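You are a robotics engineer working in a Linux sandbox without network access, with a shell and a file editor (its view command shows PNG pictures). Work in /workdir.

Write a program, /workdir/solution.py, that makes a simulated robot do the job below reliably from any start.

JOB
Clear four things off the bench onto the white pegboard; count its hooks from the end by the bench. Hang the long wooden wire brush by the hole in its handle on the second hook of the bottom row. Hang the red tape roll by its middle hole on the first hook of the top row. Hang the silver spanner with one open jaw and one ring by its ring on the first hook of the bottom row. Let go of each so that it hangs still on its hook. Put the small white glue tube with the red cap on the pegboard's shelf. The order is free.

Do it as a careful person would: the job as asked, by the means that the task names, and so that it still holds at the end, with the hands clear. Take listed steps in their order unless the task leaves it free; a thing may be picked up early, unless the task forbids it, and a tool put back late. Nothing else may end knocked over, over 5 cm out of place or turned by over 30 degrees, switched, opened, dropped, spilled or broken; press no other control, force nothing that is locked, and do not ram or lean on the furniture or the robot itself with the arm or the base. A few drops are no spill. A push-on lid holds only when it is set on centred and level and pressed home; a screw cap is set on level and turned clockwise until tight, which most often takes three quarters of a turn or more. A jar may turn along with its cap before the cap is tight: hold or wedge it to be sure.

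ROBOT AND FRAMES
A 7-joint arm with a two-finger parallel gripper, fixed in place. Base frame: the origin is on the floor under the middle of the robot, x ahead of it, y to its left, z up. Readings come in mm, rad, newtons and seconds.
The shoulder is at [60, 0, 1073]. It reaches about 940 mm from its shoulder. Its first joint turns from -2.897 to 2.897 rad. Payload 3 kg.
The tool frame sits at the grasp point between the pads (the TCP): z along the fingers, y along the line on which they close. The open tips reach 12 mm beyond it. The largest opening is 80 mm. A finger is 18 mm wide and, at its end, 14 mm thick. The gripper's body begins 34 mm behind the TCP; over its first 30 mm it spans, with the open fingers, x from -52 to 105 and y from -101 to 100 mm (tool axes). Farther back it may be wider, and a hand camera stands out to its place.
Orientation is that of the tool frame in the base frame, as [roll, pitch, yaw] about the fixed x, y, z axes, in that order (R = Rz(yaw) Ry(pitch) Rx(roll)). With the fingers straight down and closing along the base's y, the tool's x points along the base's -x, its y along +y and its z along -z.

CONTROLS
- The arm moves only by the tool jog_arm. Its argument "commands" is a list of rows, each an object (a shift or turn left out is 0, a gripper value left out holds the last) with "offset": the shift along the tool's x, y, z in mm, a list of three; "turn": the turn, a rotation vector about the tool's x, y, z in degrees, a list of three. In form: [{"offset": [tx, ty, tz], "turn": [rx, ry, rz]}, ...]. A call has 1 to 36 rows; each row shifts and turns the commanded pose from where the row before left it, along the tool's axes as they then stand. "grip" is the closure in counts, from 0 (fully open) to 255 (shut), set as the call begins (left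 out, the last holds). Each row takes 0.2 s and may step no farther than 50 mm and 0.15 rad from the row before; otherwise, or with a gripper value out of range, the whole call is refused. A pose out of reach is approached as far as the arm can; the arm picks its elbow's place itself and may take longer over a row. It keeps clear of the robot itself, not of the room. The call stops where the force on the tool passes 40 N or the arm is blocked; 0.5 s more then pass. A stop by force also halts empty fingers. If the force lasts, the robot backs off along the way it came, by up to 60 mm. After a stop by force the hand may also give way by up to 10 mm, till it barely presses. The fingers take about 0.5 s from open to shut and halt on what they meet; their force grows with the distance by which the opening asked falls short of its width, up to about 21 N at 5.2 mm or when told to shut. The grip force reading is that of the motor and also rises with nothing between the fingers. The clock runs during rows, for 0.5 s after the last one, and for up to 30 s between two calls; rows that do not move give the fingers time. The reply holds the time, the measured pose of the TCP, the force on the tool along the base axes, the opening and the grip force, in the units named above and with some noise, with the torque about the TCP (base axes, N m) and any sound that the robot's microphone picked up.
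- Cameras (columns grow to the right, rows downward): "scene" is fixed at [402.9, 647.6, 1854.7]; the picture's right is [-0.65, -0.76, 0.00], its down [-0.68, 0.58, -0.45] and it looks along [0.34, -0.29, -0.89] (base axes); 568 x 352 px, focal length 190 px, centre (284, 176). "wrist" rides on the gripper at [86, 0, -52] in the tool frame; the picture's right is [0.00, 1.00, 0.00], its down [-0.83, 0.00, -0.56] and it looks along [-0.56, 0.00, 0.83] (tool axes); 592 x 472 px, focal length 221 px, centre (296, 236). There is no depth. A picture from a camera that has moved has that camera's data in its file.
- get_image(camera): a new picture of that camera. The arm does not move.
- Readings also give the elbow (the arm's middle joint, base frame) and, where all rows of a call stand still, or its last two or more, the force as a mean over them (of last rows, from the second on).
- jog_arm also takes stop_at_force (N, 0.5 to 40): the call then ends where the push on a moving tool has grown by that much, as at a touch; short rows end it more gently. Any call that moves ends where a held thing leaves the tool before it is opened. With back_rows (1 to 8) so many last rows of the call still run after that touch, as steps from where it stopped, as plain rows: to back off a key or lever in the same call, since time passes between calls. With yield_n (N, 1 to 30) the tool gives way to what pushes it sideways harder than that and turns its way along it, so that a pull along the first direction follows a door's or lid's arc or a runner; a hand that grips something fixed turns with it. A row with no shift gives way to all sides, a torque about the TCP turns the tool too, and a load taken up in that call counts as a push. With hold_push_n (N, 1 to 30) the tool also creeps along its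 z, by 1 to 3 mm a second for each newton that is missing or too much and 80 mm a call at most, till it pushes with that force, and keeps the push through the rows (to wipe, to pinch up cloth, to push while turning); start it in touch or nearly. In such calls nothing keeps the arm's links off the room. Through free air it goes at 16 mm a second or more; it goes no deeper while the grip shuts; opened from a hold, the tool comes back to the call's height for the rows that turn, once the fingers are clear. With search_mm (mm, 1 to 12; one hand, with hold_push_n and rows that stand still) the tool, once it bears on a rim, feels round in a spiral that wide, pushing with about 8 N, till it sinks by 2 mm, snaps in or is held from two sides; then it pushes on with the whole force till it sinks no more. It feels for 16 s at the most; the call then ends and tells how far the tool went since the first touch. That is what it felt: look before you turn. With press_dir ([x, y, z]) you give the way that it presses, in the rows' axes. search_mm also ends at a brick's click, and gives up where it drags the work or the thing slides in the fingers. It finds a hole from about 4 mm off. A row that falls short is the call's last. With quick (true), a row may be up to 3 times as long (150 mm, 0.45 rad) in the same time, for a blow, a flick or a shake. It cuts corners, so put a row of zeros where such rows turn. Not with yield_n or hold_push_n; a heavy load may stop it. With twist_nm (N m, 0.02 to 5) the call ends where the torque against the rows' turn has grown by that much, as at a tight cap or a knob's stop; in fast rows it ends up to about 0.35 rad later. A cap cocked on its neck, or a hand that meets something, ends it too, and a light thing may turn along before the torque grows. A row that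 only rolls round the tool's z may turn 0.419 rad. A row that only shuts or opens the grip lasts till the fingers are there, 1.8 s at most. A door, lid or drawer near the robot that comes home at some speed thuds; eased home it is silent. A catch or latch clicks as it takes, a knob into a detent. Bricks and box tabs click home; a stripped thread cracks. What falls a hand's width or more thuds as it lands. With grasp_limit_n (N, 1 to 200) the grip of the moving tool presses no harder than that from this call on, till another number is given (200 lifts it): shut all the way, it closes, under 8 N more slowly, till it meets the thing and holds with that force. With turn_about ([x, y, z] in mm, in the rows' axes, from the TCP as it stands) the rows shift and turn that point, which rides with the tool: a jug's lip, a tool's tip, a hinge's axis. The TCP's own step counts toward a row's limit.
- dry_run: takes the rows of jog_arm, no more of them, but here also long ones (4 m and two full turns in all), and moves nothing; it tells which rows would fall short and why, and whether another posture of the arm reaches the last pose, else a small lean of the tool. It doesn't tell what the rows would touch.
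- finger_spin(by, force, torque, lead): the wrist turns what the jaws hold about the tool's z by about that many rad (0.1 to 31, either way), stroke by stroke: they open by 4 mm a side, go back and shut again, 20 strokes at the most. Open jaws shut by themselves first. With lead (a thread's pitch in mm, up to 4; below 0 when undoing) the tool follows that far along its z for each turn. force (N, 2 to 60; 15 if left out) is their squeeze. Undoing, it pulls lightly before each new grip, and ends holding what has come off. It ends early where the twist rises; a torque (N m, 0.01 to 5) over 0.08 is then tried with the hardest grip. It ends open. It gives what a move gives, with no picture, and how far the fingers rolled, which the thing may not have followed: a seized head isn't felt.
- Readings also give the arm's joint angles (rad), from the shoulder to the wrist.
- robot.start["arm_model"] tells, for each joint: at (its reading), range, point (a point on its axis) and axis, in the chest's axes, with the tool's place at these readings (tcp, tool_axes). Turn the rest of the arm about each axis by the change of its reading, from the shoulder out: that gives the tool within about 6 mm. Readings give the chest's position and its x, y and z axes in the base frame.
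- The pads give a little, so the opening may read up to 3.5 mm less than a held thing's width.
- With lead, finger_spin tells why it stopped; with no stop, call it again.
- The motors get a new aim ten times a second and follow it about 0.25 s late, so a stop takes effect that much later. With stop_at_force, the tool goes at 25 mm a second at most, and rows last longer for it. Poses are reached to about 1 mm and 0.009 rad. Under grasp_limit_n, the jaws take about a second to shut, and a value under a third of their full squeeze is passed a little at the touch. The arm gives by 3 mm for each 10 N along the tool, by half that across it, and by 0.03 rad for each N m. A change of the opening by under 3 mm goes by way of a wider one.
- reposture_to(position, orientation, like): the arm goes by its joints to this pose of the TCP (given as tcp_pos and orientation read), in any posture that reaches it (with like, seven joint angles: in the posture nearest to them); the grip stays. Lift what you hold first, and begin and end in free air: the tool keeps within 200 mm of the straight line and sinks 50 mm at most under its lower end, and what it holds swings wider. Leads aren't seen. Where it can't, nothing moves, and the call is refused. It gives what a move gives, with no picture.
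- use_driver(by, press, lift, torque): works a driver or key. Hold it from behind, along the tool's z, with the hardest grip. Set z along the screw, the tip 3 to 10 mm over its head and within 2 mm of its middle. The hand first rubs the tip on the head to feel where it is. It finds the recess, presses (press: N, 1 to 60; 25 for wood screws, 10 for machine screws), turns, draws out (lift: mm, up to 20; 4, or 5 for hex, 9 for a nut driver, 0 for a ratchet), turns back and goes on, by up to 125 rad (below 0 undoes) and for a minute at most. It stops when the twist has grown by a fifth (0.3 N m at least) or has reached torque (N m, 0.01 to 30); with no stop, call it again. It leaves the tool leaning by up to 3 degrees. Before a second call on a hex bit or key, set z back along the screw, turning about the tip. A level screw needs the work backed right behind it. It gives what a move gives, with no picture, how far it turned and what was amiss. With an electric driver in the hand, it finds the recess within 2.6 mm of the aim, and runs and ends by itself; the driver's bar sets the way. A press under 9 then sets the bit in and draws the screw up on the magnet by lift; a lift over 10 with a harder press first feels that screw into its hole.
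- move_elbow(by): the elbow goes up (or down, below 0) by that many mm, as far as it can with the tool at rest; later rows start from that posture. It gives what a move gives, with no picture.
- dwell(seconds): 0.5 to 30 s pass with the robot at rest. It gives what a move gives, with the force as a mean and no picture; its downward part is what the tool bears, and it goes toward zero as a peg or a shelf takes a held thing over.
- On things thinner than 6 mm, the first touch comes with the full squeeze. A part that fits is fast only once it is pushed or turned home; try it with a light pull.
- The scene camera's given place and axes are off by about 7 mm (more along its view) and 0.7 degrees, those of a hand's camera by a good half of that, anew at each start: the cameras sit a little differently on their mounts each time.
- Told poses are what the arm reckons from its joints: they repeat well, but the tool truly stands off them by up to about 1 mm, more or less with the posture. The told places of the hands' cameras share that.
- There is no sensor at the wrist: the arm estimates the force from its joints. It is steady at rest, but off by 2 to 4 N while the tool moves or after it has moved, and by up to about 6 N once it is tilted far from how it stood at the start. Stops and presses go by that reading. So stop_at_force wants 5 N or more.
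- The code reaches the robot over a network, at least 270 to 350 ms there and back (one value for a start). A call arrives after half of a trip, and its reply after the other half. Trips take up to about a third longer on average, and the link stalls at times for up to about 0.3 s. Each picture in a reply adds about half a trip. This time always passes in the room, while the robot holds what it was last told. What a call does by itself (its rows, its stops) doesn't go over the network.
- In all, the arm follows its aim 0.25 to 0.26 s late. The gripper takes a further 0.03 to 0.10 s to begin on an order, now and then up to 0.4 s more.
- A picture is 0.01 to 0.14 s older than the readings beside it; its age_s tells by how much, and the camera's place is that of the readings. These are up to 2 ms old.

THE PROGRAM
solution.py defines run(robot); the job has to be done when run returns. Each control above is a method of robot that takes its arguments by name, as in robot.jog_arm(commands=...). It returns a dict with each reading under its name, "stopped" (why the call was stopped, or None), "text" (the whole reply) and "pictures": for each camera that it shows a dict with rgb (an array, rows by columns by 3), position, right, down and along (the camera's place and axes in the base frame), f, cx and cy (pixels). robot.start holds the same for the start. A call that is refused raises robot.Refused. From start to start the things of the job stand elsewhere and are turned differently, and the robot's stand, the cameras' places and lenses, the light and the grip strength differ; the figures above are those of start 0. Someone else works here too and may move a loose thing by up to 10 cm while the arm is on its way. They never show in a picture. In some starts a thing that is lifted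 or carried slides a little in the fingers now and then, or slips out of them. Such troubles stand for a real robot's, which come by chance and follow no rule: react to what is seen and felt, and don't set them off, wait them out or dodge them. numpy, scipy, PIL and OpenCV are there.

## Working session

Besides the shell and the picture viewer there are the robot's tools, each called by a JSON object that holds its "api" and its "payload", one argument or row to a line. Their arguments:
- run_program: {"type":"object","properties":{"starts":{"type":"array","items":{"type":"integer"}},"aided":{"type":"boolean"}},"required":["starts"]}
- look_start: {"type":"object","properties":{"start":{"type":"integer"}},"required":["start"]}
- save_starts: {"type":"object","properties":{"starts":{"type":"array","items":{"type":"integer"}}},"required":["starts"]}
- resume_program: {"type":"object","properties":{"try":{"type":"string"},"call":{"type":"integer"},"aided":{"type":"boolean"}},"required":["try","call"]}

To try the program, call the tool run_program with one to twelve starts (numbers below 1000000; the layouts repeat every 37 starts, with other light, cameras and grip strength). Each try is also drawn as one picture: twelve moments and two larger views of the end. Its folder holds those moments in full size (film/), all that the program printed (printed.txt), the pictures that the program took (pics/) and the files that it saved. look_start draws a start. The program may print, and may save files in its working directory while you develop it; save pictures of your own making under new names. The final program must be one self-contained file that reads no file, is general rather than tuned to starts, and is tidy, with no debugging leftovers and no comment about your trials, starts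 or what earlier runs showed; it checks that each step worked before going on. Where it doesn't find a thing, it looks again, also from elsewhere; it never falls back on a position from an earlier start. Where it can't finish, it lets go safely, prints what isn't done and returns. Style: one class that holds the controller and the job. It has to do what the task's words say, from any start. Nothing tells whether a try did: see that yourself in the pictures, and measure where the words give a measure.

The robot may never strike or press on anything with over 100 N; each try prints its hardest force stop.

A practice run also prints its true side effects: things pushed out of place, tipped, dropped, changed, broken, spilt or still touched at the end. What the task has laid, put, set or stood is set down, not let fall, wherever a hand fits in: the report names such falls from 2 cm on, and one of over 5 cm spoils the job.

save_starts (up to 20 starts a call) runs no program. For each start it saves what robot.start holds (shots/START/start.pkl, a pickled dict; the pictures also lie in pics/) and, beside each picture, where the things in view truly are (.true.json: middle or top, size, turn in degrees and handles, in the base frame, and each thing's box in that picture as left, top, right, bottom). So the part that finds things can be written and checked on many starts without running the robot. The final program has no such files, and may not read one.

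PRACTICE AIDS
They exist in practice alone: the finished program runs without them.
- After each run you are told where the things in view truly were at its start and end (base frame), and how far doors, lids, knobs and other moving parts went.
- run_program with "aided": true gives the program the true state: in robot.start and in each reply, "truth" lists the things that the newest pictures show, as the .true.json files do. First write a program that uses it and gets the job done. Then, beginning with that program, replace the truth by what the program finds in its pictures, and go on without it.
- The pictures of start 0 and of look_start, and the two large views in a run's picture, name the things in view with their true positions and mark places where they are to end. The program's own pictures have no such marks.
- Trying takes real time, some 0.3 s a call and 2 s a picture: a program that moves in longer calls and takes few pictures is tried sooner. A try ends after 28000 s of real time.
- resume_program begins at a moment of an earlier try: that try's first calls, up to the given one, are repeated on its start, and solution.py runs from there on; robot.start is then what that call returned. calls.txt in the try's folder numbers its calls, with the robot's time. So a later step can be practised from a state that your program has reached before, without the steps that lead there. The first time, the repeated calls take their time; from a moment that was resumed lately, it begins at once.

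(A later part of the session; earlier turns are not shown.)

```bash
cd /workdir && cat src/10_geom.py src/20_pictures.py src/30_shapes.py
```

```text
"""Clears a wire brush, a tape roll, a spanner and a glue tube from the bench onto the pegboard.

Lengths are in mm, poses are 4 x 4 matrices. Once the pegboard is found, all poses are in the
room frame: x into the board from its face, y towards the bench from its last column of holes,
z up from the floor.
"""
from collections import namedtuple
from contextlib import suppress
from itertools import islice, product
from operator import itemgetter

import cv2
import numpy as np
from scipy import ndimage
from scipy.interpolate import PchipInterpolator
from scipy.optimize import least_squares
from scipy.spatial import cKDTree
from scipy.spatial.transform import Rotation

X, Y, Z = np.eye(3)


# ---------------------------------------------------------------- geometry

def norm(v):
    return np.sqrt(np.einsum("...i,...i", v, v))


def unit(v):
    return v / np.maximum(norm(v), 1e-9)[..., None]


def frame(axes=np.eye(3), origin=(0, 0, 0)):
    pose = np.eye(4)
    pose[:3, :3], pose[:3, 3] = axes, origin
    return pose


def shift(x=0, y=0, z=0):
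    return frame(origin=(x, y, z))


def turn(axis, degrees):
    return frame(Rotation.from_rotvec(axis * np.radians(degrees)).as_matrix())


def twist(v):
    """The pose made of a shift and a rotation vector."""
    return frame(cv2.Rodrigues(np.array(v[3:], float))[0], v[:3])


def inverse(pose):
    return frame(pose[:3, :3].T, -pose[:3, 3] @ pose[:3, :3])


def between(a, b):
    """The shift and rotation vector, in the axes of a, that lead from a to b."""
    step = inverse(a) @ b
    return np.r_[step[:3, 3], Rotation.from_matrix(step[:3, :3]).as_rotvec()]


def distance(a, b):
    """How far two poses are apart; a rad counts as 100 mm."""
    return norm(between(a, b) * (1, 1, 1, 100, 100, 100))


def carry(pose, points):
    return np.asarray(points) @ pose[:3, :3].T + pose[:3, 3]


def heading(v):
    return np.degrees(np.arctan2(v[1], v[0]))


def roll_pitch_yaw(pose):
    yaw = heading(pose[:3, 0])
    rest = turn(Z, -yaw) @ pose
    return np.radians([-heading(rest[1, 1:]), -heading(rest[::2, 0]), yaw])


def subdivide(start, poses, step, angle):
    """The poses along straight legs through the given ones, at most step mm and angle rad apart."""
    path = []
    for goal in poses:
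        leg = between(start, goal)
        count = max(1, int(np.ceil(max(norm(leg[:3]) / step, norm(leg[3:]) / angle))))
        path += [start @ twist(leg * (i + 1) / count) for i in range(count)]
        start = goal
    return path


def segment_distance(points, a, b):
    points, way = points - a, np.subtract(b, a)
    return norm(points - np.clip(points @ way / max(way @ way, 1e-9), 0, 1)[..., None] * way)


def box_distance(points, low, high):
    outside = np.maximum(np.subtract(low, points), np.subtract(points, high))
    deepest = np.maximum(np.maximum(outside[..., 0], outside[..., 1]), outside[..., 2])
    return norm(np.maximum(outside, 0)) + np.minimum(deepest, 0)


def beads(rods):
    """Spheres (x, y, z, radius) that fill the rods; a rod is two ends and a radius."""
    return np.concatenate([np.linspace([*a, r], [*b, r], int(0.7 * norm(np.subtract(a, b)) / r) + 2)
                           for a, b, r in rods])


def carry_beads(poses, spheres):
    """The spheres at each of many poses."""
    poses = np.asarray(poses)
    placed = np.tile(spheres, (len(poses), 1, 1))
    placed[..., :3] = spheres[:, :3] @ poses[:, :3, :3].transpose(0, 2, 1) + poses[:, None, :3, 3]
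    return placed


def carry_rods(pose, rods):
    return [(carry(pose, a), carry(pose, b), r) for a, b, r in rods]


def clearance(spheres, boxes=(), rods=()):
    """For each set of spheres, its smallest gap to the boxes and rods."""
    centres, gap = spheres[..., :3], np.inf
    for low, high in boxes:
        gap = np.minimum(gap, box_distance(centres, low, high))
    for a, b, radius in rods:
        gap = np.minimum(gap, segment_distance(centres, a, b) - radius)
    return (gap - spheres[..., 3]).min(-1)


def looking(eye, target, up=Z):
    """The pose of a camera at eye that looks at target."""
    along = unit(np.subtract(target, eye))
    right = unit(np.cross(along, up))
    return frame(np.c_[right, np.cross(along, right), along], eye)


FINGERS_DOWN = turn(X, 180)


def facing(dip, roll=0):
    """The tool pointing along x, dipped by so many degrees; with no roll, the camera is on top."""
    return turn(Y, dip - 90) @ FINGERS_DOWN @ turn(Z, roll)


# ---------------------------------------------------------------- pictures

Picture = namedtuple("Picture", "rgb pose f centre free")   # free: pixels that the hand doesn't hide


def told_pose(shot):
    return frame(Rotation.from_matrix(np.c_[shot["right"], shot["down"], shot["along"]]).as_matrix(), shot["position"])


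def project(picture, points):
    local = carry(inverse(picture.pose), points)
    return local[..., :2] / np.maximum(local[..., 2:], 1) * picture.f + picture.centre


def rays(picture, pixels):
    flat = (pixels - picture.centre) / picture.f
    return np.concatenate([flat, np.ones_like(flat[..., :1])], -1) @ picture.pose[:3, :3].T


def sample(image, pixels, method=cv2.INTER_LINEAR):
    """The image's values at a two-dimensional array of pixels; zero outside of it."""
    return cv2.remap(image, np.clip(pixels, -9, 9999).astype(np.float32), None, method)


def in_view(picture, pixels):
    return sample(picture.free, pixels, cv2.INTER_NEAREST) > 0


def blur(image, sigma):
    return cv2.GaussianBlur(image.astype(np.float32), (0, 0), sigma)


def edge_normals(picture, points, tangents):
    pixels = project(picture, points)
    return pixels, unit(project(picture, points + 0.1 * tangents) - pixels)[..., ::-1] * (1, -1)


def nearest_edges(picture, pixels, normals, reach):
    """For each pixel, how far along its normal the likeliest edge lies, and that edge's contrast."""
    offsets = np.arange(-2.5 * reach - 1, 2.5 * reach + 1.01, 0.25)
    line = pixels[:, None] + normals[:, None] * offsets[:, None]
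    along = normals[:, None, ::-1] * (1, -1)
    profile = sum(sample(picture.rgb, line + k * along, cv2.INTER_CUBIC) for k in (-1.5, 0, 1.5)) / 3
    slope, offsets = norm(profile[:, 4:] - profile[:, :-4]), offsets[3:-3]
    before, here, after = slope[:, :-2], slope[:, 1:-1], slope[:, 2:]
    peaks = here * (here >= before) * (here > after)
    best = np.arange(len(pixels)), (np.sqrt(peaks) * np.exp(-0.5 * (offsets / reach) ** 2)).argmax(1)
    fine = 0.125 * (after - before)[best] / np.maximum((2 * here - before - after)[best], 1e-3)
    return offsets[best[1]] + np.clip(fine, -0.2, 0.2), peaks[best]


def outline_in_view(picture, outline, pose):
    """The points of a shape's outline that a picture can show, their pixels and the normals there."""
    points, tangents = outline(carry(inverse(pose), picture.pose[:3, 3]))
    pixels, normals = edge_normals(picture, carry(pose, points), tangents @ pose[:3, :3].T)
    seen = in_view(picture, pixels[None])[0]
    return points[seen], pixels[seen], normals[seen]


def fit_outline(picture, outline, pose, prior, spread, reaches):
    """Moves a shape till its outline lies on the picture's edges.

    spread tells how far each of the pose's six freedoms may be from the prior pose. Gives the pose
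    and the share of the outline that lies on an edge.
    """
    share, expected = 0, len(outline_in_view(picture, outline, prior)[0])
    for reach in reaches:
        points, pixels, normals = outline_in_view(picture, outline, pose)
        if len(points) < 12:
            return pose, 0
        offset, contrast = nearest_edges(picture, pixels, normals, reach)
        trust = np.minimum(contrast / 10, 1)
        moves = [project(picture, carry(pose @ twist(v), points)) - pixels for v in np.eye(6) * 1e-4]
        jacobian = (np.array(moves) * normals).sum(-1).T / 1e-4
        stiffness, strain, step = np.diag(1 / np.square(spread)), between(prior, pose), np.zeros(6)
        for scale in np.geomspace(reach, 0.4 * reach, 5):
            weighted = jacobian.T * trust / (1 + ((offset - jacobian @ step) / scale) ** 2) ** 2
            step = np.linalg.solve(weighted @ jacobian + stiffness, weighted @ offset - stiffness @ strain)
        pose = pose @ twist(step)
        share = trust @ np.exp(-0.5 * ((offset - jacobian @ step) / 0.8) ** 2) / max(len(points), expected)
    return pose, share


def best_fit(picture, outline, guesses, spread):
    """Fits a shape from each of several guesses, of which the first is the likeliest, and keeps the best fit."""
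    return max((fit_outline(picture, outline, guess, guesses[0], spread, reaches)
                for guess, reaches in product(guesses, ((10, 6, 4, 3, 2, 1.5), (3, 2, 1.5, 1.5)))), key=itemgetter(1))


# ---------------------------------------------------------------- shapes
# A shape is a function that gives the points and tangents of its outline as seen from an eye.
# A thing's frame has its origin on the bench under its middle, z up and x towards its hole or cap.

def loft(x, half_width, half_height, middle, power=2.0):
    """A smooth body along x with superelliptic cross-sections."""
    angle = np.linspace(0, 2 * np.pi, 41) + 0.01
    radius = (abs(np.cos(angle)) ** power + abs(np.sin(angle)) ** power) ** (-1 / power)
    mesh = np.stack([np.outer(x, np.ones(41)), np.outer(half_width, radius * np.cos(angle)),
                     middle[:, None] + np.outer(half_height, radius * np.sin(angle))], -1)
    normals = unit(np.cross(np.gradient(mesh, axis=1), np.gradient(mesh, axis=0))).reshape(-1, 3)
    index, mesh = np.arange(len(normals)).reshape(len(x), -1), mesh.reshape(-1, 3)
    a = np.r_[index[:, :-1].ravel(), index[:-1, ::3].ravel()]
    b = np.r_[index[:, 1:].ravel(), index[1:, ::3].ravel()]

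    def outline(eye):
        facing = ((eye - mesh) * normals).sum(1)
        crossing = facing[a] * facing[b] < 0
        i, j = a[crossing], b[crossing]
        t = (facing[i] / (facing[i] - facing[j]))[:, None]
        points = mesh[i] * (1 - t) + mesh[j] * t
        return points, unit(np.cross(normals[i] * (1 - t) + normals[j] * t, eye - points))
    return outline


def wall(corners, top, foot=None):
    """An upright wall along a line of corners, with the material on its left."""
    corners = np.asarray(corners, float)
    run = np.r_[0, np.cumsum(norm(np.diff(corners, axis=0)))]
    line = np.c_[[np.interp(np.arange(0.5, run[-1], 1.5), run, c) for c in corners.T]].T
    line = np.c_[line, np.zeros(len(line))]
    tangents = unit(np.gradient(line, axis=0))

    def outline(eye):
        if foot is None:
            return line + top * Z, tangents
        shown = (unit(eye - line) * np.cross(tangents, Z)).sum(1) > 0.15
        return np.r_[line + top * Z, line[shown] + foot * Z], np.r_[tangents, tangents[shown]]
    return outline


def arc(x, y, radius, start=0, end=360):
    angle = np.radians(np.linspace(start, end, 40))
    return np.c_[x + radius * np.cos(angle), y + radius * np.sin(angle)]


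def joined(*shapes):
    return lambda eye: tuple(np.concatenate(part) for part in zip(*(shape(eye) for shape in shapes)))


def brush_wood():
    end = np.cos(np.linspace(0.3, np.pi / 2, 7))
    x = np.r_[-119 - 15.5 * end, np.arange(-114, -30, 4), np.arange(-30, 121, 2), 122.5 + 13 * end[::-1]]
    taper = (1 - end ** 1.68) ** (1 / 1.68)
    taper = np.r_[taper, np.ones(len(x) - 14), taper[::-1]]
    width = PchipInterpolator([-115, -60, -12, -2, 6, 14, 22, 40, 70, 100, 122],
                              [15.05, 15.2, 15, 13.35, 11, 9.8, 9.4, 9.73, 10.63, 11.6, 12.1])
    return loft(x, width(np.clip(x, -115, 122)) * taper,
                np.interp(x, [-10, 20, 70, 122], [8.5, 7.9, 7.3, 7.2]) * taper,
                np.interp(x, [-135, -10, 20, 70, 135], [28.5, 28.7, 30.1, 31.3, 33.3]), 3.2)


def spanner_shape():
    x = np.linspace(-59, 65, 60)
    width = np.interp(x, [-60, -50, -40, 0, 30, 55, 66], [9.2, 7.8, 7.1, 6.2, 6, 6.1, 7.1])
    return joined(loft(x, width, np.full(60, 2), np.linspace(3.2, 4.4, 60), 3),
                  wall(arc(76.2, 0, 10.85, -135, 135), 8.1, 0.5), wall(arc(76.2, 0, 10.15), 8.8),
                  wall(arc(76.2, 0, 7.3, 360, 0), 8.8),
                  wall(arc(-72.3, 0, 14.6, 45, 130), 6.2, 0), wall(arc(-72.3, 0, 14.6, -130, -45), 6.2, 0))


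def tube_shape():
    x = np.r_[-35.2, -35.15, np.arange(-35, 35.1, 1), 35.8, 35.95, 36]
    stations = [-35.2, -35, 19, 21, 22, 35, 35.8, 36]
    return loft(x, np.interp(x, stations, [0.5, 10.8, 8.7, 7.5, 8.2, 8, 7.5, 0.5]),
                np.interp(x, stations, [0.1, 0.6, 8.6, 7.5, 8.2, 8, 7.5, 0.5]), 6.4 + 0.16 * x)


def tape_shape():
    return joined(wall(arc(0, 0, 27.8), 18, 0), wall(arc(0, 0, 20.3, 360, 0), 18))


def standing_tape_shape():
    x = np.r_[-9.1, -9, np.arange(-8.5, 9), 9, 9.1]
    radius = np.interp(abs(x), [8.5, 9, 9.1], [27.8, 27.3, 20])
    return loft(x, radius, radius, np.full(len(x), 27.8))
```

```bash
cd /workdir && cat src/40_arm.py src/45_board.py
```

```text
# ---------------------------------------------------------------- the arm

Arm = namedtuple("Arm", "base points axes at limits tool")

# The links behind joints 3 to 6 as rods, from the shoulder, with all joints at zero.
LINK_RODS = {
    2: [((0, 0, 120), (0, 0, 256), 58), ((82, 10, 316), (82, 60, 316), 55)],
    3: [((82, -10, 316), (82, -60, 316), 55), ((0, 0, 376), (0, 0, 420), 57)],
    4: [((0, 0, 470), (0, 20, 500), 57), ((0, 65, 535), (0, 95, 650), 36), ((0, -5, 700), (0, 82, 700), 52)],
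    5: [((-88, 0, 640), (-88, 0, 725), 50)],
}
# The palm, the camera and the wrist in the tool frame.
HAND_RODS = ([((x, -91, z), (x, 91, z), 12) for x, z in ((-6, -46), (6, -46), (-13, -90), (13, -90))]
             + [((x, -16, z), (x, 16, z), 12) for x, z in ((94, -64), (72, -70), (95, -90), (55, -95))]
             + [((0, -80, -68), (0, 80, -68), 23), ((-42, 0, -54), (-42, 0, -100), 12),
                ((0, 0, -120), (0, 0, -150), 46), ((40, 0, -123), (68, 0, -123), 21)])
# The camera pole, its head and the robot's column in the base frame.
STAND_RODS = [((-150, 178, 700), (-150, 178, 1560), 25), ((-150, 148, 1530), (-150, 208, 1530), 70),
              ((40, 0, 0), (40, 0, 890), 90)]


def finger_rods(opening):
    tip, root = opening / 2 + 7, opening / 2 + 17
    return [rod for side in (-1, 1) for rod in [((0, side * (tip + 3), -8), (0, side * root, -30), 11)]
            + [((x, side * tip, 6), (x, side * tip, -4), 7) for x in (-4, 4)]]


def arm_from(readings):
    model = readings["arm_model"]
    chest = frame(np.transpose(readings["chest axes"]), readings["chest position"])
    tool = frame(Rotation.from_matrix(np.transpose(model["tool_axes"])).as_matrix(), model["tcp"])
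    limits = np.array(model["range"])
    limits[1:3] = (-1.55, 1.7), (-1.7, 1.7)     # keeps the elbow up
    return Arm(np.eye(4), carry(chest, model["point"]), unit(model["axis"] @ chest[:3, :3].T),
               np.array(model["at"]), limits, chest @ tool)


def link_moves(arm, postures):
    """For each posture, how each link is moved from where the arm model has it."""
    screws = np.zeros((7, 4, 4))
    screws[:, :3, :3] = np.cross(np.eye(3), arm.axes[:, None])
    screws[:, :3, 3] = np.cross(arm.points, arm.axes)
    angle = (postures - arm.at)[..., None, None]
    moves = np.eye(4) + np.sin(angle) * screws + (1 - np.cos(angle)) * (screws @ screws)
    for k in range(7):
        moves[:, k] = (moves[:, k - 1] if k else arm.base) @ moves[:, k]
    return moves


def tool_poses(arm, postures):
    return link_moves(arm, postures)[:, 6] @ arm.tool


def link_beads(arm, postures):
    upright = link_moves(arm._replace(base=np.eye(4)), np.zeros((1, 7)))[0]
    moves = link_moves(arm, postures)
    return np.concatenate([carry_beads(moves[:, k] @ inverse(upright[k]) @ shift(*arm.points[1]), beads(rods))
                           for k, rods in LINK_RODS.items()], axis=1)


def reach(arm, postures, pose, rounds):
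    """Bends each posture towards a tool pose. Gives the postures and which of them got there."""
    for _ in range(rounds):
        moves = link_moves(arm, postures)
        tools = moves[:, 6] @ arm.tool
        miss = np.c_[(pose[:3, 3] - tools[:, :3, 3]) / 1000,
                     Rotation.from_matrix(pose[:3, :3] @ tools[:, :3, :3].transpose(0, 2, 1)).as_rotvec()]
        axes = np.einsum("nkij,kj->nki", moves[..., :3, :3], arm.axes)
        points = np.einsum("nkij,kj->nki", moves[..., :3, :3], arm.points) + moves[..., :3, 3]
        jacobian = np.concatenate([np.cross(axes, tools[:, None, :3, 3] - points) / 1000, axes], -1)
        damped = jacobian.transpose(0, 2, 1) @ jacobian + 1e-4 * np.eye(6)
        step = (jacobian @ np.linalg.solve(damped, miss[..., None]))[..., 0]
        postures = np.clip(postures + step / np.maximum(1, abs(step).max(1, keepdims=True) / 0.4), *arm.limits.T)
    return postures, norm(miss) < 1e-3


def stages(arm, route, stride):
    """The postures along a route, about as far apart as the tool's stride allows."""
    postures = []
    for a, b in zip(route, route[1:]):
        length = norm(np.diff(tool_poses(arm, np.linspace(a, b, 8))[:, :3, 3], axis=0)).sum()
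        postures += list(np.linspace(a, b, int(max(norm(b - a) / 0.8, length / stride)) + 2)[1:])
    return np.array(postures)


def joint_slack(arm, postures):
    """How far each posture is from a joint's limit or a stretched elbow, in rad."""
    slack = np.minimum(postures - arm.limits[:, 0], arm.limits[:, 1] - postures).min(1)
    return np.minimum(slack, postures[:, 3] - 0.6)


# ---------------------------------------------------------------- the pegboard

PITCH = 25.4
BENCH_TOP, SHELF_TOP = 820, 1108
BENCH = ((-2000, 124, 0), (20, 1000, BENCH_TOP))
SHELF = ((-100, -712, 1090), (0, -178, SHELF_TOP))
HOOK_SPACE = ((-135, -730, 1280), (0, -40, 1560))
FIXED_BOXES = [
    ((20, -2000, 0), (200, 2000, 2500)),            # wall
    ((0, -730, 1000), (20, 13, 1612)),              # board
    ((-135, -730, 1490), (0, -430, 1560)),          # far hooks, top row
    ((-135, -730, 1285), (0, -570, 1350)),          # far hooks, bottom row
    ((-101, -712, 1090), (-96, -178, 1122)),        # the shelf's lip
    ((-2000, 500, 0), (20, 1000, 870)),             # gear at the back of the bench
    ((-2000, 600, 0), (20, 1000, 2500)),            # taller gear and the wall lamp
]
GOOSENECK = [(-307, 459, 830), (-298, 456, 884), (-278, 453, 905), (-187, 436, 965), (-95, 445, 1018), (-60, 467, 1094)]
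MAGNIFIER_RODS = [((-355, 470, 830), (-305, 455, 830), 28), ((-60, 505, 1149), (-60, 505, 1149), 70),
                  *((a, b, 17) for a, b in zip(GOOSENECK, GOOSENECK[1:]))]
# The tool's y, z, yaw, dip and roll for the pictures of the board.
BOARD_VIEWS = [(-200, 1470, 0, 30, 180), (-370, 1440, 30, 28, 170), (-10, 1420, -25, 34, 200),
               (-130, 1460, -28, 0, 290), (20, 1520, -25, 0, 345), (-190, 1530, 5, -5, 0),
               (-230, 1380, 0, 0, 0), (0, 1370, -20, 5, 0)]


def dark_dots(picture):
    """The middles of small dark spots on a light ground."""
    grey = picture.rgb.mean(2)
    ground = blur(cv2.morphologyEx(grey, cv2.MORPH_CLOSE, np.ones((17, 17))), 2)
    dark = (1 - grey / np.maximum(ground, 1)) * (ground > 60)
    count, labels, stats, _ = cv2.connectedComponentsWithStats((dark > 0.2).astype(np.uint8))
    dots = np.reshape(ndimage.center_of_mass(dark - 0.17, labels, np.arange(1, count)), (-1, 2))[:, ::-1]
    sides, area = stats[1:, 2:4], stats[1:, 4]
    hidden = ndimage.minimum(picture.free, labels, np.arange(1, count)) == 0
    return dots[(area >= 2) & (area > 0.4 * sides.prod(1)) & (sides.max(1) < np.minimum(18, 3 * sides.min(1) + 1))
                & ~hidden]


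def on_board(picture, pixels):
    """The y and z at which the pixels' rays meet the board's plane."""
    eye, sight = picture.pose[:3, 3], rays(picture, pixels)
    return (eye - sight * eye[0] / np.maximum(sight[..., :1], 0.05))[..., 1:]


def solid_cells(cells):
    """Which lattice cells belong to the largest closed patch."""
    index = tuple((cells - cells.min(0)).astype(int).T)
    taken = np.zeros(np.max(index, 1) + 1, bool)
    taken[index] = True
    patches = ndimage.label(ndimage.binary_opening(taken, np.ones((2, 3))))[0][index]
    return (patches > 0) & (patches == np.bincount(patches, patches > 0).argmax())


def rough_board(picture):
    """From a picture posed in the base frame: the base's x, y and yaw in the room, and the height of a row of holes."""
    dots, best = dark_dots(picture), (0,)
    block = np.array(list(product((-1, 0, 1), repeat=2)))
    for yaw in np.arange(-70, 71, 4) - heading(picture.pose[:3, 2]):
        sight = carry(turn(Z, yaw), rays(picture, dots))
        ahead = sight[:, 0] > 0.3
        if ahead.sum() > 40:
            flat = sight[ahead, 1:] / sight[ahead, :1]
            tree = cKDTree(flat)
            spacing = np.median(tree.query(flat, 3)[0][:, 2])
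            misfit = tree.query(flat[:, None] + block * spacing)[0].max(1) / spacing
            score = np.maximum(0.2 - misfit, 0).sum()
            if score > best[0]:
                best = score, yaw, PITCH / spacing, dots[ahead], flat / spacing, misfit.argmin()
    if best[0] < 1:
        return None
    _, yaw, distance, dots, places, seed = best
    places = places - places[seed]
    for radius in (1.5, 2.5, 4, 6, 9, 14, 22, 50):
        cells = places.round()
        good = (abs(places - cells).max(1) < 0.2) & (norm(cells) <= radius)
        if good.sum() < 7:
            return None
        places = cv2.perspectiveTransform(dots[None], cv2.findHomography(dots[good], cells[good])[0])[0]
    good[good] = solid_cells(cells[good])
    if good.sum() < 50:
        return None
    dots, cells = dots[good], cells[good] - (cells[good, 0].max(), 0)
    eye = carry(turn(Z, yaw), picture.pose[:3, 3])
    return least_squares(lambda v: hole_errors(picture, v, dots, cells), [-distance - eye[0], 0, yaw, eye[2]]).x


def base_in_room(placing):
    return shift(*placing[:2]) @ turn(Z, placing[2])


def hole_errors(picture, placing, dots, cells):
    holes = np.c_[np.zeros(len(cells)), cells * PITCH + (0, placing[3])]
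    return (project(picture._replace(pose=base_in_room(placing) @ picture.pose), holes) - dots).ravel()


def match_holes(picture, row_height):
    """The dots of a picture that are holes of the board, and their columns and rows."""
    dots = dark_dots(picture)
    spots = on_board(picture, dots)
    places = (spots - (0, row_height)) / PITCH
    nearest = places[np.argsort(norm(spots - picture.pose[1:3, 3]))[:120]]
    places -= np.angle(np.exp(2j * np.pi * nearest).sum(0)) / (2 * np.pi)
    good = abs(places - places.round()).max(1) < 0.2
    if good.any():
        good[good] = solid_cells(places[good].round())
    return dots[good], places[good].round()


def calibrate(pictures, placing):
    """Refines the placing together with the camera's error on its mount, taking in one picture after another."""
    def errors(v):
        return np.concatenate([hole_errors(picture._replace(pose=picture.pose @ twist(v[4:])), v, *holes)
                               for picture, holes in zip(pictures, matches)] + [v[4:7] / (5, 5, 15), v[7:] / 0.01])

    values = np.r_[placing, np.zeros(6)]
    for count in range(1, len(pictures) + 2):
        matches = [match_holes(picture._replace(pose=base_in_room(values) @ picture.pose @ twist(values[4:])),
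                               values[3]) for picture in pictures[:count]]
        values = least_squares(errors, values, loss="soft_l1", f_scale=0.5, x_scale="jac").x
    misfit = np.median(abs(errors(values)))
    values[1] -= PITCH * max(cells[:, 0].max(initial=-99) for _, cells in matches)
    return values[:4], twist(values[4:]), misfit


# A hook's prong leaves the board a little under a row of holes, rises gently and ends in a steep tip.
Prong = namedtuple("Prong", "y z length")
PRONG_DROP, PRONG_RADIUS, TIP_LENGTH = 20.75, 2.2, 19.3
TIP_RUNS = np.linspace(2, TIP_LENGTH - 1, 16)
SHANK_WAY, TIP_WAY = carry(turn(Y, 4), -X), carry(turn(Y, 66.3), -X)


def on_prongs(prongs, runs):
    """The points that lie so many mm from the tip along each prong."""
    prongs, past_bend = np.asarray(prongs)[..., None, :], np.asarray(runs, float)[:, None] - TIP_LENGTH
    return (prongs[..., :1] * Y + prongs[..., 1:2] * Z + (prongs[..., 2:] - np.maximum(past_bend, 0)) * SHANK_WAY
            - np.minimum(past_bend, 0) * TIP_WAY)


def without_holes(picture, row_height):
    pixels = np.stack(np.meshgrid(*map(np.arange, picture.free.shape[::-1])), -1)
    places = (on_board(picture, pixels) - (0, row_height)) / PITCH
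    holes = cv2.dilate((norm(places - places.round()) < 0.13).astype(np.uint8), np.ones((3, 3)))
    return picture._replace(free=picture.free * (1 - holes))


def wire_evidence(pictures, lines):
    """From 0 to 1, how plainly the pictures show a dark wire along each straight line of points."""
    total = count = 0
    for picture in pictures:
        shade, sight = np.log(picture.rgb.mean(2) + 5), lines - picture.pose[:3, 3]
        aside = unit(np.cross(sight, lines[:, -1:] - lines[:, :1]))
        aside *= PRONG_RADIUS + 1.3 * norm(sight)[..., None] / picture.f
        pixels = [project(picture, lines + side * aside) for side in (-1, 0, 1)]
        left, middle, right = (sample(shade, p) for p in pixels)
        seen = np.all([in_view(picture, p) for p in pixels], axis=0)
        total += (np.tanh((np.minimum(left, right) - middle) / 0.15) * seen).mean(1)
        count += seen.mean(1)
    return total / np.maximum(count, 2)


def measure_prong(pictures, y, z):
    """The prong that best fits the pictures where a wire leaves the board at y and z."""
    column = PITCH * round(y / PITCH)
    options = np.array([(column if abs(y - column) < 3 else y, z, length) for length in np.arange(35, 140, 0.25)])
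    evidence = wire_evidence(pictures, on_prongs(options, TIP_RUNS))
    return Prong(*options[ndimage.gaussian_filter1d(evidence, 4).argmax()])


def find_hooks(pictures, row_height):
    """The bottom row and the top row of hooks, each from the bench's end on. A hook is a list of prongs."""
    plain = [without_holes(picture, row_height) for picture in pictures]
    rows, across = [], np.arange(0, -420, -0.7)
    for z in np.arange(row_height % PITCH + 46 * PITCH, 1600, PITCH) - PRONG_DROP:
        stubs = on_prongs([(y, z, 46) for y in across], TIP_LENGTH + np.linspace(0, 32, 24))
        shanks = ndimage.gaussian_filter1d(wire_evidence(plain, stubs), 1)
        hooks, weight = [], 0
        for peak in np.flatnonzero((shanks > 0.12) & (shanks == ndimage.maximum_filter1d(shanks, 35))):
            prong = measure_prong(pictures, across[peak], z)
            evidence = shanks[peak] + wire_evidence(plain, on_prongs([prong], TIP_RUNS))[0]
            if DEBUG and evidence > .35: print(f'{z:.0f}/{prong.y:.0f}:{evidence:.2f}', end=' ')
            if evidence > 0.75:
                if not hooks or hooks[-1][-1].y - prong.y > 35:
                    hooks.append([])
                hooks[-1].append(prong)
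                weight += evidence
        rows.append((weight, z, hooks))
    return [hooks for _, _, hooks in sorted(sorted(rows)[-2:], key=lambda row: row[1])]
```

```bash
cd /workdir && cat src/50_things.py src/60_control.py
```

```text
# ---------------------------------------------------------------- the things

# rods: the room that it takes up; strokes: its look from above, by colour; level: the height of that look;
# width: its size between the fingers; tips: how far over the bench the fingertips take it;
# hole: the frame of its hole, z through it; play: how far it sinks from the end of its way till it bears;
# grips: the grips that suit its place on the board, best first; tops: where a fingertip can press to drag it.
Thing = namedtuple("Thing", "name outline rods strokes level width tips hole play grips tops")
# x: where along the thing; yaw: 0 has the camera towards its hole or cap; lean: above 0 lifts the camera;
# deep: the fingers reach down past the bench's edge.
Grip = namedtuple("Grip", "x yaw lean deep", defaults=[False])

BRUSH = Thing(
    "wire brush", joined(brush_wood(), wall(arc(123.6, 0, 4.25, 360, 0), 40)),
    rods=[((-118, 0, 19), (-15, 0, 19), 19), ((-15, 0, 29), (124, 0, 31), 12)],
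    strokes={"pale": [((-120, 0), (-12, 0), 14), ((-12, 0), (70, 0), 9), ((70, 0), (124, 0), 11)]},
    level=33, width=30, tips=12, hole=shift(123.6, 0, 33) @ FINGERS_DOWN, play=1,
    grips=[Grip(-33, 0, lean) for lean in (0, 8, -6)], tops=[(x, 0, 37) for x in (-60, -30, -105)])
SPANNER = Thing(
    "spanner", spanner_shape(),
    rods=[((-65, 0, 0), (80, 0, 1), 8), ((-72, 0, -3), (-72, 0, -3), 16)],
    strokes={"grey": [((-62, 0), (64, 0), 6)] + [stroke for y in (-1, 1) for stroke in (
        ((-80, 10 * y), (-56, 5 * y), 4), ((70, 7 * y), (82, 7 * y), 2))]},
    level=5, width=12, tips=0.8, hole=shift(76.2, 0, 4.5) @ FINGERS_DOWN, play=5,
    grips=[Grip(x, 0, lean, deep=True) for lean in (0, 10) for x in (22, 27, 32, 38)],
    tops=[(x, 0, 6.5) for x in (0, -35, 35, -60, 65)])
TAPE = Thing(
    "tape roll", tape_shape(),
    rods=[((0, 0, 0), (0, 0, 0), 31)],
    strokes={"red": [(a, b, 3) for a, b in zip(arc(0, 0, 24), arc(0, 0, 24)[1:])]},
    level=16, width=55, tips=2, hole=shift(0, 0, 9) @ FINGERS_DOWN, play=7,
    grips=[Grip(0, yaw, lean) for lean in (0, -15, 15) for yaw in range(0, 360, 15)],
    tops=[(x, y, 18) for x, y in arc(0, 0, 24)[1::3]])
TUBE = Thing(
    "glue tube", tube_shape(),
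    rods=[((-26, 0, 0), (27, 0, 9), 11)],
    strokes={"grey": [((-26, 0), (12, 0), 9)], "red": [((28, 0), (29, 0), 7)]},
    level=8, width=19, tips=1.5, hole=frame(), play=16,
    grips=[Grip(9, yaw, lean) for lean in (-15, -25) for yaw in (0, 180)],
    tops=[(0, 0, 15), (-20, 0, 11), (27, 0, 19)])
STANDING_TAPE = TAPE._replace(outline=standing_tape_shape(), strokes={"red": [((0, -20), (0, 20), 10)]}, level=38)

THINGS = {thing.name: thing for thing in (TUBE, TAPE, BRUSH, SPANNER)}

# The tool's x, y and yaw for the pictures of the bench, and for a second look.
BENCH_VIEWS = [[(-190, 250, -90), (-410, 250, -90), (-630, 250, -90)],
               [(-780, 330, -70), (-530, 330, -110), (-330, 260, -150), (-170, 160, -110)]]
PLAN_STEP = 2
PLAN = np.stack(np.meshgrid(np.arange(-1000, 30, PLAN_STEP), np.arange(40, 600, PLAN_STEP), BENCH_TOP), -1)[:, :, 0]
BARE_BENCH = (BENCH[0], (BENCH[1][0], 476, BENCH_TOP))
OPEN_BENCH = np.array([-380, 240, BENCH_TOP])
# How freely the pose of a thing is fitted.
LYING, ABOUT_FLAT = (30, 30, 0.01, 1e-4, 1e-4, 0.3), (30, 30, 0.3, 0.005, 0.005, 0.3)
PROPPED_UP, GRIPPED, HANGING = (5, 5, 3, 0.1, 0.1, 0.1), (6, 0.5, 3, 0.02, 0.2, 0.02), (8, 8, 8, 0.2, 0.2, 0.2)


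def colour_maps(pictures, level):
    """The bench as from straight above: for each colour, 1 where it shows, -1 where it doesn't and 0 where unknown."""
    totals, weights = np.zeros((2, 3, *PLAN.shape[:2]), np.float32)
    for picture in pictures:
        points, eye = PLAN + level * Z, picture.pose[:3, 3]
        pixels = project(picture, points)
        behind = eye + (points - eye) * (eye[2] - BENCH_TOP) / (eye[2] - BENCH_TOP - level)
        seen = in_view(picture, pixels)
        bench = seen & (box_distance(behind - 5 * Z, *BARE_BENCH) < -4)
        if bench.sum() < 500:
            continue
        shade = np.log(sample(picture.rgb, pixels) + 10)
        tint = shade - np.median(shade[bench], axis=0)
        red = np.clip((tint[..., 0] - tint[..., 1] - 0.15) / 0.2, 0, 1)
        coolness = tint[..., 2] - tint[..., 0]
        ground = cv2.medianBlur(np.clip(128 + 200 * tint[..., 1] * bench, 0, 255).astype(np.uint8), 51)
        pale = np.clip((tint[..., 1] - (ground / 200 - 0.64) - 0.04) / 0.12, 0, 1)
        pale *= np.clip((0.4 - coolness) / 0.15, 0, 1)
        weight = np.array([seen, bench, seen]) * unit(eye - points)[..., 2] ** 6
        totals += weight * (2 * np.array([red, np.clip((coolness - 0.12) / 0.2, 0, 1), pale]) - 1)
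        weights += weight
    return dict(zip(("red", "grey", "pale"), totals / (weights + 1e-4)))


def match_map(thing, maps, yaw):
    """Up to 1, how well the thing, turned by yaw, matches the colour maps at each place."""
    half, matches = int(max(norm(np.array(rod[:2])).max() + rod[2] for rod in thing.rods) / PLAN_STEP) + 8, []
    for colour, strokes in thing.strokes.items():
        inside = np.zeros((2 * half + 1, 2 * half + 1), np.uint8)
        for a, b, radius in strokes:
            ends = (np.array([a, b]) @ turn(Z, yaw)[:2, :2].T / PLAN_STEP + half).round().astype(int)
            cv2.line(inside, *ends.tolist(), 1, max(1, int(2 * radius / PLAN_STEP) - 1))
        away = cv2.distanceTransform(1 - inside, cv2.DIST_L2, 3)
        around = (away > 1.5) & (away < 5.5)
        stencil = inside / inside.sum() - around / around.sum()
        matches.append(cv2.filter2D(maps[colour], -1, stencil.astype(np.float32) / 2, borderType=cv2.BORDER_CONSTANT))
    return np.min(matches, axis=0) * (box_distance(PLAN, *BARE_BENCH) < 10)


def spot(thing, pictures):
    """The pose of a thing on the bench, or None if the pictures don't show it."""
    maps, peaks = colour_maps(pictures, thing.level), []
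    for yaw in range(0, 360, 4):
        match = match_map(thing, maps, yaw)
        peaks.append((match.max(), shift(*PLAN.reshape(-1, 3)[match.argmax()]) @ turn(Z, yaw)))
    best = max(peaks, key=itemgetter(0))
    turned_round = max((peak for peak in peaks if peak[1][:3, 0] @ best[1][:3, 0] < -0.98), key=itemgetter(0))
    rim = carry(best[1], thing.outline(1e4 * Z)[0])
    picture = max(pictures, key=lambda p: in_view(p, project(p, rim)[None])[0] @ unit(p.pose[:3, 3] - rim)[:, 2])
    fits = [(match, *best_fit(picture, thing.outline, [pose @ shift(x) for x in (0, -8, 8)], LYING))
            for match, pose in (best, turned_round)]
    match, pose, share = max(fits, key=lambda fit: 3 * fit[0] + fit[2])
    if DEBUG: print(thing.name, *(f"{f[0]:.2f}/{f[2]:.2f}" for f in fits), end=" ")
    return pose if match > 0.3 and match + share > 0.95 else None


def grip_pose(thing, grip):
    """The tool in the thing's frame."""
    lean = np.radians(grip.lean)
    height = 2 if grip.deep else thing.tips + 12.3 * np.cos(lean) + 9 * abs(np.sin(lean))
    return shift(grip.x, 0, height) @ turn(Z, grip.yaw) @ FINGERS_DOWN @ turn(Y, grip.lean)


def held_pose(thing, grip):
    """The thing in the tool frame. The round tape roll counts as unturned in any grip."""
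    return inverse(grip_pose(thing, grip._replace(yaw=0) if thing is TAPE else grip))


def sliding_grips(thing):
    """All grips that will do to slide a thing over the bench, best first."""
    middle, length = -8 if thing is SPANNER else thing.grips[0].x, beads(thing.rods)[:, 0].max()
    grips = {Grip(middle + x * length, yaw, lean) for x, yaw, lean in product(
        (0, -0.25, 0.25, -0.45, 0.5, 0.75), {grip.yaw for grip in thing.grips} | {180}, (0, -15, -28, 20, 35))}
    return sorted(grips, key=lambda grip: (abs(grip.x - middle) / 3 + abs(grip.lean) / 2, grip))


def pressing_poses(point):
    """The tool's poses and openings that put the tips of the shut fingers, or of one open finger, on a point."""
    for lean, side, towards in product((-15, -30, 55), (0, -1, 1), (270, 245, 295, 220, 320, 195, 345, 175)):
        tool = shift(*point) @ turn(Z, towards + 180 * (lean > 0)) @ FINGERS_DOWN @ turn(Y, lean)
        yield tool @ shift(8 * np.sign(lean), 46 * side, -12), 80 * abs(side)


def open_places(place):
    """Places in the open middle of the bench, the ones nearest to a given pose first."""
    places = [shift(x, y, BENCH_TOP) @ turn(Z, heading(place[:3, 0]) + yaw)
              for x, y, yaw in product(range(-640, -150, 60), range(190, 400, 50), range(-150, 181, 30))]
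    return sorted(places, key=lambda other: distance(place, other))


# Places at which the spanner's ring end juts out over the bench's edge, while its weight stays on the bench.
EDGE_PLACES = [shift(x, BENCH[0][1] + 17, BENCH_TOP) @ turn(Z, -90) for x in range(-200, -600, -60)]


# A way lists the poses of a thing from free air to just over its place on the board.

def threading_way(thing, prong, past_bend, steepest, flattest, roll):
    """The hole slides down the prong's tip, tilts round the bend and goes on along the shank."""
    way = []
    for run in (-24, -10, -3, 5, 12, 15, 17, 19, 21, 23, TIP_LENGTH + past_bend):
        before, here, after = on_prongs(prong, [run - 7, run, run + 7])
        dip = np.clip(-heading((after - before)[::2]), flattest, steepest)
        rise = shift(np.interp(run, (15, 19), (0, 0.8)))
        way.append(shift(*(before + 2 * here + after) / 4) @ facing(dip, roll) @ rise @ inverse(thing.hole))
    return [shift(-70) @ way[0]] + way


def ways_to_board(thing, prong):
    """The ways that a thing can take to its place, best first."""
    if thing is BRUSH:
        return [threading_way(thing, prong, 6, 62, 21.5, roll) for roll in (0, -12, 12, -22, 22)]
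    if thing is SPANNER:
        return [threading_way(thing, prong, 16, 45, dip, roll) for dip, roll in ((0, 0), (10, 0), (20, 0), (20, -15))]
    if thing is TAPE:
        tip = on_prongs(prong, [0])[0]
        return [[shift(*tip) @ shift(x, 0, z) @ facing(0, roll) @ inverse(thing.hole)
                 for x, z in ((-90, -9), (-25, -9), (2, -9), (22, -18), (31, -28))] for roll in (0, 180, 90, -90)]
    return [[shift(x - 50, -470, SHELF_TOP + z) @ turn(Z, yaw) for x, z in ((-130, 70), (0, 45), (0, 16))]
            for yaw in (0, 180)]


# ---------------------------------------------------------------- the controller and the job

HOVER = shift(z=-95)                                # the tool drawn back along its fingers
SPARE = 18                                          # how much wider than a thing the fingers open
# How a way to the board is shifted, attempt by attempt.
HOOK_NUDGES = [(0, 0, 0), (0, 0, 0), (-2, 0, -1), (2, 0, 1), (0, 2, 0), (0, -2, 0)]
SHELF_NUDGES = [(0, 0, 0), (7, 0, 0), (-6, 0, 0), (13, 0, 2), (0, 0, -6), (3, 0, 7), (3, 0, 14)]
SLIPS = np.array([shift(x, 0, z) @ turn(Y, tilt)    # how a thing may have moved in the fingers
                  for x, z, tilt in product((0, -5, 5, -11, 11), (0, 5, -3), (0, -8, 8, -18, 18))])
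OVERVIEW = shift(-220, -250, 1420) @ facing(42, 180)


class Setback(Exception):
    """A step that didn't work."""


class NoWay(Setback):
    """A move that the arm can't make."""


class PegboardJob:
    def __init__(self, robot):
        self.robot = robot
        self.random = np.random.default_rng(0)
        self.arm = arm_from(robot.start)
        self.read(robot.start)
        self.mount = inverse(self.tool) @ told_pose(robot.start["pictures"]["wrist"])
        self.aim = self.tool                        # the commanded pose, from which the next rows count
        self.boxes, self.rods = [], []              # the furniture
        self.prongs = {}                            # by thing: the prong that it belongs on
        self.lying = {}                             # by thing: its pose on the bench
        self.placed = {}                            # by thing: its pose on the board
        self.tries = dict.fromkeys(THINGS, 0)       # by thing: how often the hand went for it
        self.misses = []                            # the poses that the tool went for in vain since its last grip
        self.leeway = 0                             # how far plans may cut into the room of other lying things
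        self.thing, self.held = None, None          # what the fingers hold, and its pose in the tool frame

    # ------------------------------------------------------------ moving

    def read(self, reply):
        axes = Rotation.from_euler("xyz", reply["orientation"]).as_matrix()
        self.tool = self.arm.base @ frame(axes, reply["tcp_pos"])
        self.force = self.arm.base[:3, :3] @ reply["contact_force"]
        self.posture = np.array(reply["joint angles"])
        self.opening = reply["width"]
        return reply["stopped"]

    def jog(self, *poses, step=25, angle=0.1, **options):
        """Moves the tool in straight legs through the poses. Gives why it was stopped, or None."""
        start = self.aim if distance(self.aim, self.tool) < 4 else self.tool
        path, self.aim = [start, *subdivide(start, poses, step, angle)], poses[-1]
        rows = [{"offset": leg[:3].tolist(), "turn": np.degrees(leg[3:]).tolist()}
                for leg in map(between, path, path[1:])]
        for first in range(0, len(rows), 36):
            stopped = self.read(self.robot.jog_arm(commands=rows[first:first + 36], **options))
            if stopped:
                self.aim = self.tool
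                return stopped
        return None

    def move(self, *poses, **options):
        """A jog that has to arrive."""
        stopped = self.jog(*poses, **options)
        if stopped or norm(between(self.tool, poses[-1])[:3]) > 8:
            raise Setback(stopped or "the arm fell short")

    def set_opening(self, opening):
        grip = int(np.clip(round(255 * (1 - opening / 80)), 0, 255))
        for _ in range(3):      # a stop halts the fingers
            if not self.read(self.robot.jog_arm(commands=[{"offset": [0, 0, 0]}] * 4, grip=grip)):
                return

    def holding(self):
        return self.thing is not None and self.opening > self.thing.width / 4

    def check_grip(self):
        if not self.holding():
            raise Setback(f"the {self.thing.name} slipped out of the fingers")

    def gap(self, spheres, rods=(), but=None):
        """The gaps between sets of spheres and the room. For the hand at work on a thing, name it as but:
        that leaves out the thing and what it may rest on."""
        boxes = self.boxes + ([] if but else [BENCH, SHELF])
        things = [(a, b, radius - self.leeway * (name in self.lying))
                  for name, pose in {**self.lying, **self.placed}.items() if THINGS[name] is not but
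                  for a, b, radius in carry_rods(pose, THINGS[name].rods)]
        return clearance(spheres, boxes, [*self.rods, *things, *rods])

    def hand_gap(self, thing, opening, *poses):
        """The smallest gap that the hand has on straight legs through the poses while at work on a thing."""
        poses = [poses[0], *subdivide(poses[0], poses[1:], 15, 0.15)]
        body, fingers = (carry_beads(poses, beads(rods)) for rods in (HAND_RODS, finger_rods(opening)))
        return min(self.gap(np.hstack([body, fingers]), but=thing).min(), clearance(body, [BENCH, SHELF]).min())

    def thing_gaps(self, thing, places):
        return self.gap(carry_beads(places, beads(thing.rods)), but=thing)

    def posture_for(self, *poses, least_ease=0.1):
        """The best posture in which to begin straight legs through the poses, or None."""
        seeds = self.random.uniform(*self.arm.limits.T, (150, 7))
        seeds[:, 3], seeds[0] = 2, self.posture
        postures, there = reach(self.arm, seeds, poses[0], 30)
        first, ease = postures, there.astype(float)
        for pose in subdivide(poses[0], poses, 40, 0.15):
            first, postures, ease = (kept[ease > least_ease] for kept in (first, postures, ease))
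            if not len(first):
                return None
            postures, there = reach(self.arm, postures, pose, 4)
            ease = np.min([ease * there, joint_slack(self.arm, postures) / 0.4,
                           self.gap(link_beads(self.arm, postures)) / 70], axis=0)
        elbow = (link_moves(self.arm, first)[:, 3] @ np.r_[self.arm.points[3], 1])[:, 2]
        merit = np.where(ease > least_ease, ease + elbow / 1000 - 0.08 * norm(first - self.posture), -np.inf)
        return first[merit.argmax()] if ease.max() > least_ease else None

    def route_gaps(self, postures):
        """The gaps of the links to the room, of the hand to the room and the trunk, and of the hand to the upper arm."""
        links = link_beads(self.arm, postures)
        load = carry_rods(self.held, self.thing.rods) if self.thing else []
        hand = carry_beads(tool_poses(self.arm, postures), beads(HAND_RODS + finger_rods(self.opening) + load))
        shoulder = carry(self.arm.base, self.arm.points[1])
        trunk = [(shoulder - 300 * Z, shoulder, 100)]
        upper_arm = (norm(hand[:, :, None, :3] - links[:, None, :3, :3]) - hand[..., 3:] - 60).min((1, 2))
        return np.array([self.gap(links), self.gap(hand, rods=trunk), upper_arm])

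    def route_to(self, posture, detour):
        """Postures that lead clear of everything to the given one, on as short a way as is found.
        With detour, the way is drawn aside at random by about that many rad."""
        straight = np.linspace(self.posture, posture, 4)
        wanted = straight + np.outer((0, 1, 1, 0), detour * self.random.normal(size=7))
        routes = wanted[None].copy()
        for count in range(12):
            routes[:, 1:3] = np.clip(routes[:, 1:3], *(self.arm.limits + (0.15, -0.15)).T)
            postures = np.linspace(routes[:, :-1], routes[:, 1:], 12, axis=2).reshape(len(routes), -1, 7)
            gaps = self.route_gaps(postures.reshape(-1, 7)).reshape(3, len(routes), -1)
            attainable = np.minimum(*(gaps[..., [end]] - 8 + 50 * norm(postures - postures[0, end]) for end in (0, -1)))
            lack = np.maximum(np.minimum(attainable, 45) - gaps, 0)
            best = (norm(routes - wanted).sum(1) + lack.max((0, 2)) + lack.mean(2).sum(0)).argmin()
            route = routes[best]
            if count % 4 == 0 and not lack[:, best].any():
                break
            routes = wanted + (route - wanted) * np.minimum(self.random.uniform(0.5, 1.5, (30, 1, 1)), 1)
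            nudges = self.random.normal(size=(30, 1, 7)) + 0.5 * self.random.normal(size=(30, 2, 7))
            routes[:, 1:3] += np.geomspace(0.02, 0.2 + 0.03 * count, 30)[:, None, None] * nudges
            routes[0] = route
        if (np.minimum(attainable, 12) > gaps)[:, best].any():
            raise NoWay("there is no clear way for the arm")
        return route if count or detour else route[::3]

    def go_by(self, route, pose):
        """Goes through the postures of a route that ends at a pose. Tells whether the arm kept to them."""
        postures = stages(self.arm, route, 110 if self.thing else 300)      # short stages keep a load from swinging
        stops = inverse(self.arm.base) @ [*tool_poses(self.arm, postures)[:-1], pose]
        for like, stop, allowed in zip(postures, stops, [0.4] * (len(stops) - 1) + [0.9]):
            try:
                stopped = self.read(self.robot.reposture_to(
                    position=stop[:3, 3].tolist(), orientation=roll_pitch_yaw(stop).tolist(), like=like.tolist()))
            except self.robot.Refused:
                return False
            if stopped:
                raise Setback(stopped)
            if norm(self.posture - like) > allowed:
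                if DEBUG: print("!! MISS", norm(self.posture - like))
                return False
        return True

    def travel(self, pose, posture=None):
        """Takes the tool to a pose by the arm's joints."""
        if posture is None and self.hand_gap(None, self.opening, pose) > 10:
            posture = self.posture_for(pose)
        if posture is None:
            raise NoWay("a pose is out of reach")
        for detour in (0, 0.05, 0.1, 0.15, 0.2, 0.25):
            if self.go_by(self.route_to(posture, detour), pose):
                self.read(self.robot.dwell(seconds=0.5))
                self.aim = pose
                return
        raise NoWay("the arm found no way")

    # ------------------------------------------------------------ looking

    def look(self):
        """A picture from the wrist camera, with the fingers and the palm masked out."""
        shot = self.robot.get_image(camera="wrist")["pictures"]["wrist"]
        free = np.pad(np.ones(np.subtract(shot["rgb"].shape[:2], 6), np.uint8), 3)
        picture = Picture(blur(shot["rgb"], 0.7), self.mount, shot["f"],
                          np.array([shot["cx"], shot["cy"]]) - 0.5, free)
        finger = ((11, -2, 14), (11, 17, 14), (13, -2, -40), (13, 30, -40), (13, 30, -22))
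        for side in (-1, 1):
            corners = [(face * x, side * (self.opening / 2 + y), z) for face in (-1, 1) for x, y, z in finger]
            cv2.fillConvexPoly(free, cv2.convexHull(project(picture, corners).astype(np.int32)), 0)
        free[int(project(picture, (19, 0, -32))[1]):] = 0
        return picture._replace(pose=self.tool @ picture.pose)

    def find_board(self):
        """Draws the hand back over the shoulder and pans till the pegboard is in view."""
        wrist = self.arm.points[1] + (140, 10, 420)
        self.jog(shift(-100) @ self.tool)
        for pan in (-15, -55, 25, 65, -95):
            self.jog(shift(*wrist) @ turn(Z, pan) @ shift(160) @ facing(40, 180), step=40, angle=0.14)
            placing = rough_board(self.look())
            if placing is not None:
                return placing
        raise Setback("the pegboard is not in view")

    def enter_room(self, placing):
        base = base_in_room(placing)
        self.tool = base @ inverse(self.arm.base) @ self.tool
        self.arm = self.arm._replace(base=base)
        self.boxes, self.rods = FIXED_BOXES + [HOOK_SPACE], MAGNIFIER_RODS + carry_rods(base, STAND_RODS)

    def measure_board(self):
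        """Looks at the board from several sides: that places it, calibrates the camera and shows the hooks."""
        placing, pictures = self.find_board(), []
        for aside in (0, 50, -50):
            self.enter_room(placing)
            for y, z, yaw, dip, roll in BOARD_VIEWS:
                with suppress(Setback):
                    self.travel(shift(-190, y + aside, z) @ turn(Z, yaw) @ facing(dip, roll))
                    picture = self.look()
                    pictures.append(picture._replace(pose=inverse(self.arm.base) @ picture.pose))
            if len(pictures) < 3:
                continue
            placing, error, misfit = calibrate(pictures, placing)
            self.enter_room(placing)
            bottom, top = find_hooks([p._replace(pose=self.arm.base @ p.pose @ error) for p in pictures], placing[3])
            if DEBUG: print("board", placing, between(np.eye(4), error), misfit, np.array(sum(bottom + top, [])).ravel())
            if misfit < 0.5 and len(bottom) >= 2 and top:
                self.mount, self.boxes = self.mount @ error, FIXED_BOXES
                self.prongs = {SPANNER.name: bottom[0][0], BRUSH.name: bottom[1][0], TAPE.name: top[0][0]}
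                for prong in sum(bottom + top, []):
                    tip, bend, root = on_prongs(prong, [0, TIP_LENGTH, TIP_LENGTH + prong.length])
                    self.rods += [(tip, bend, PRONG_RADIUS), (bend, root, PRONG_RADIUS)]
                return
        raise Setback("the hooks could not be made out")

    def survey(self, things):
        """Finds the things on the bench; looks from more places for those that don't show. Gives the pictures."""
        self.lying, pictures = {}, []
        for views in BENCH_VIEWS:
            new = []
            for x, y, yaw in views:
                with suppress(Setback):
                    self.travel(shift(x, y, BENCH_TOP + 290) @ turn(Z, yaw) @ FINGERS_DOWN)
                    new.append(self.look())
            found = {thing.name: spot(thing, new) for thing in things if new and thing.name not in self.lying}
            self.lying.update({name: pose for name, pose in found.items() if pose is not None})
            pictures += new
            if len(self.lying) == len(things):
                break
        return pictures
```

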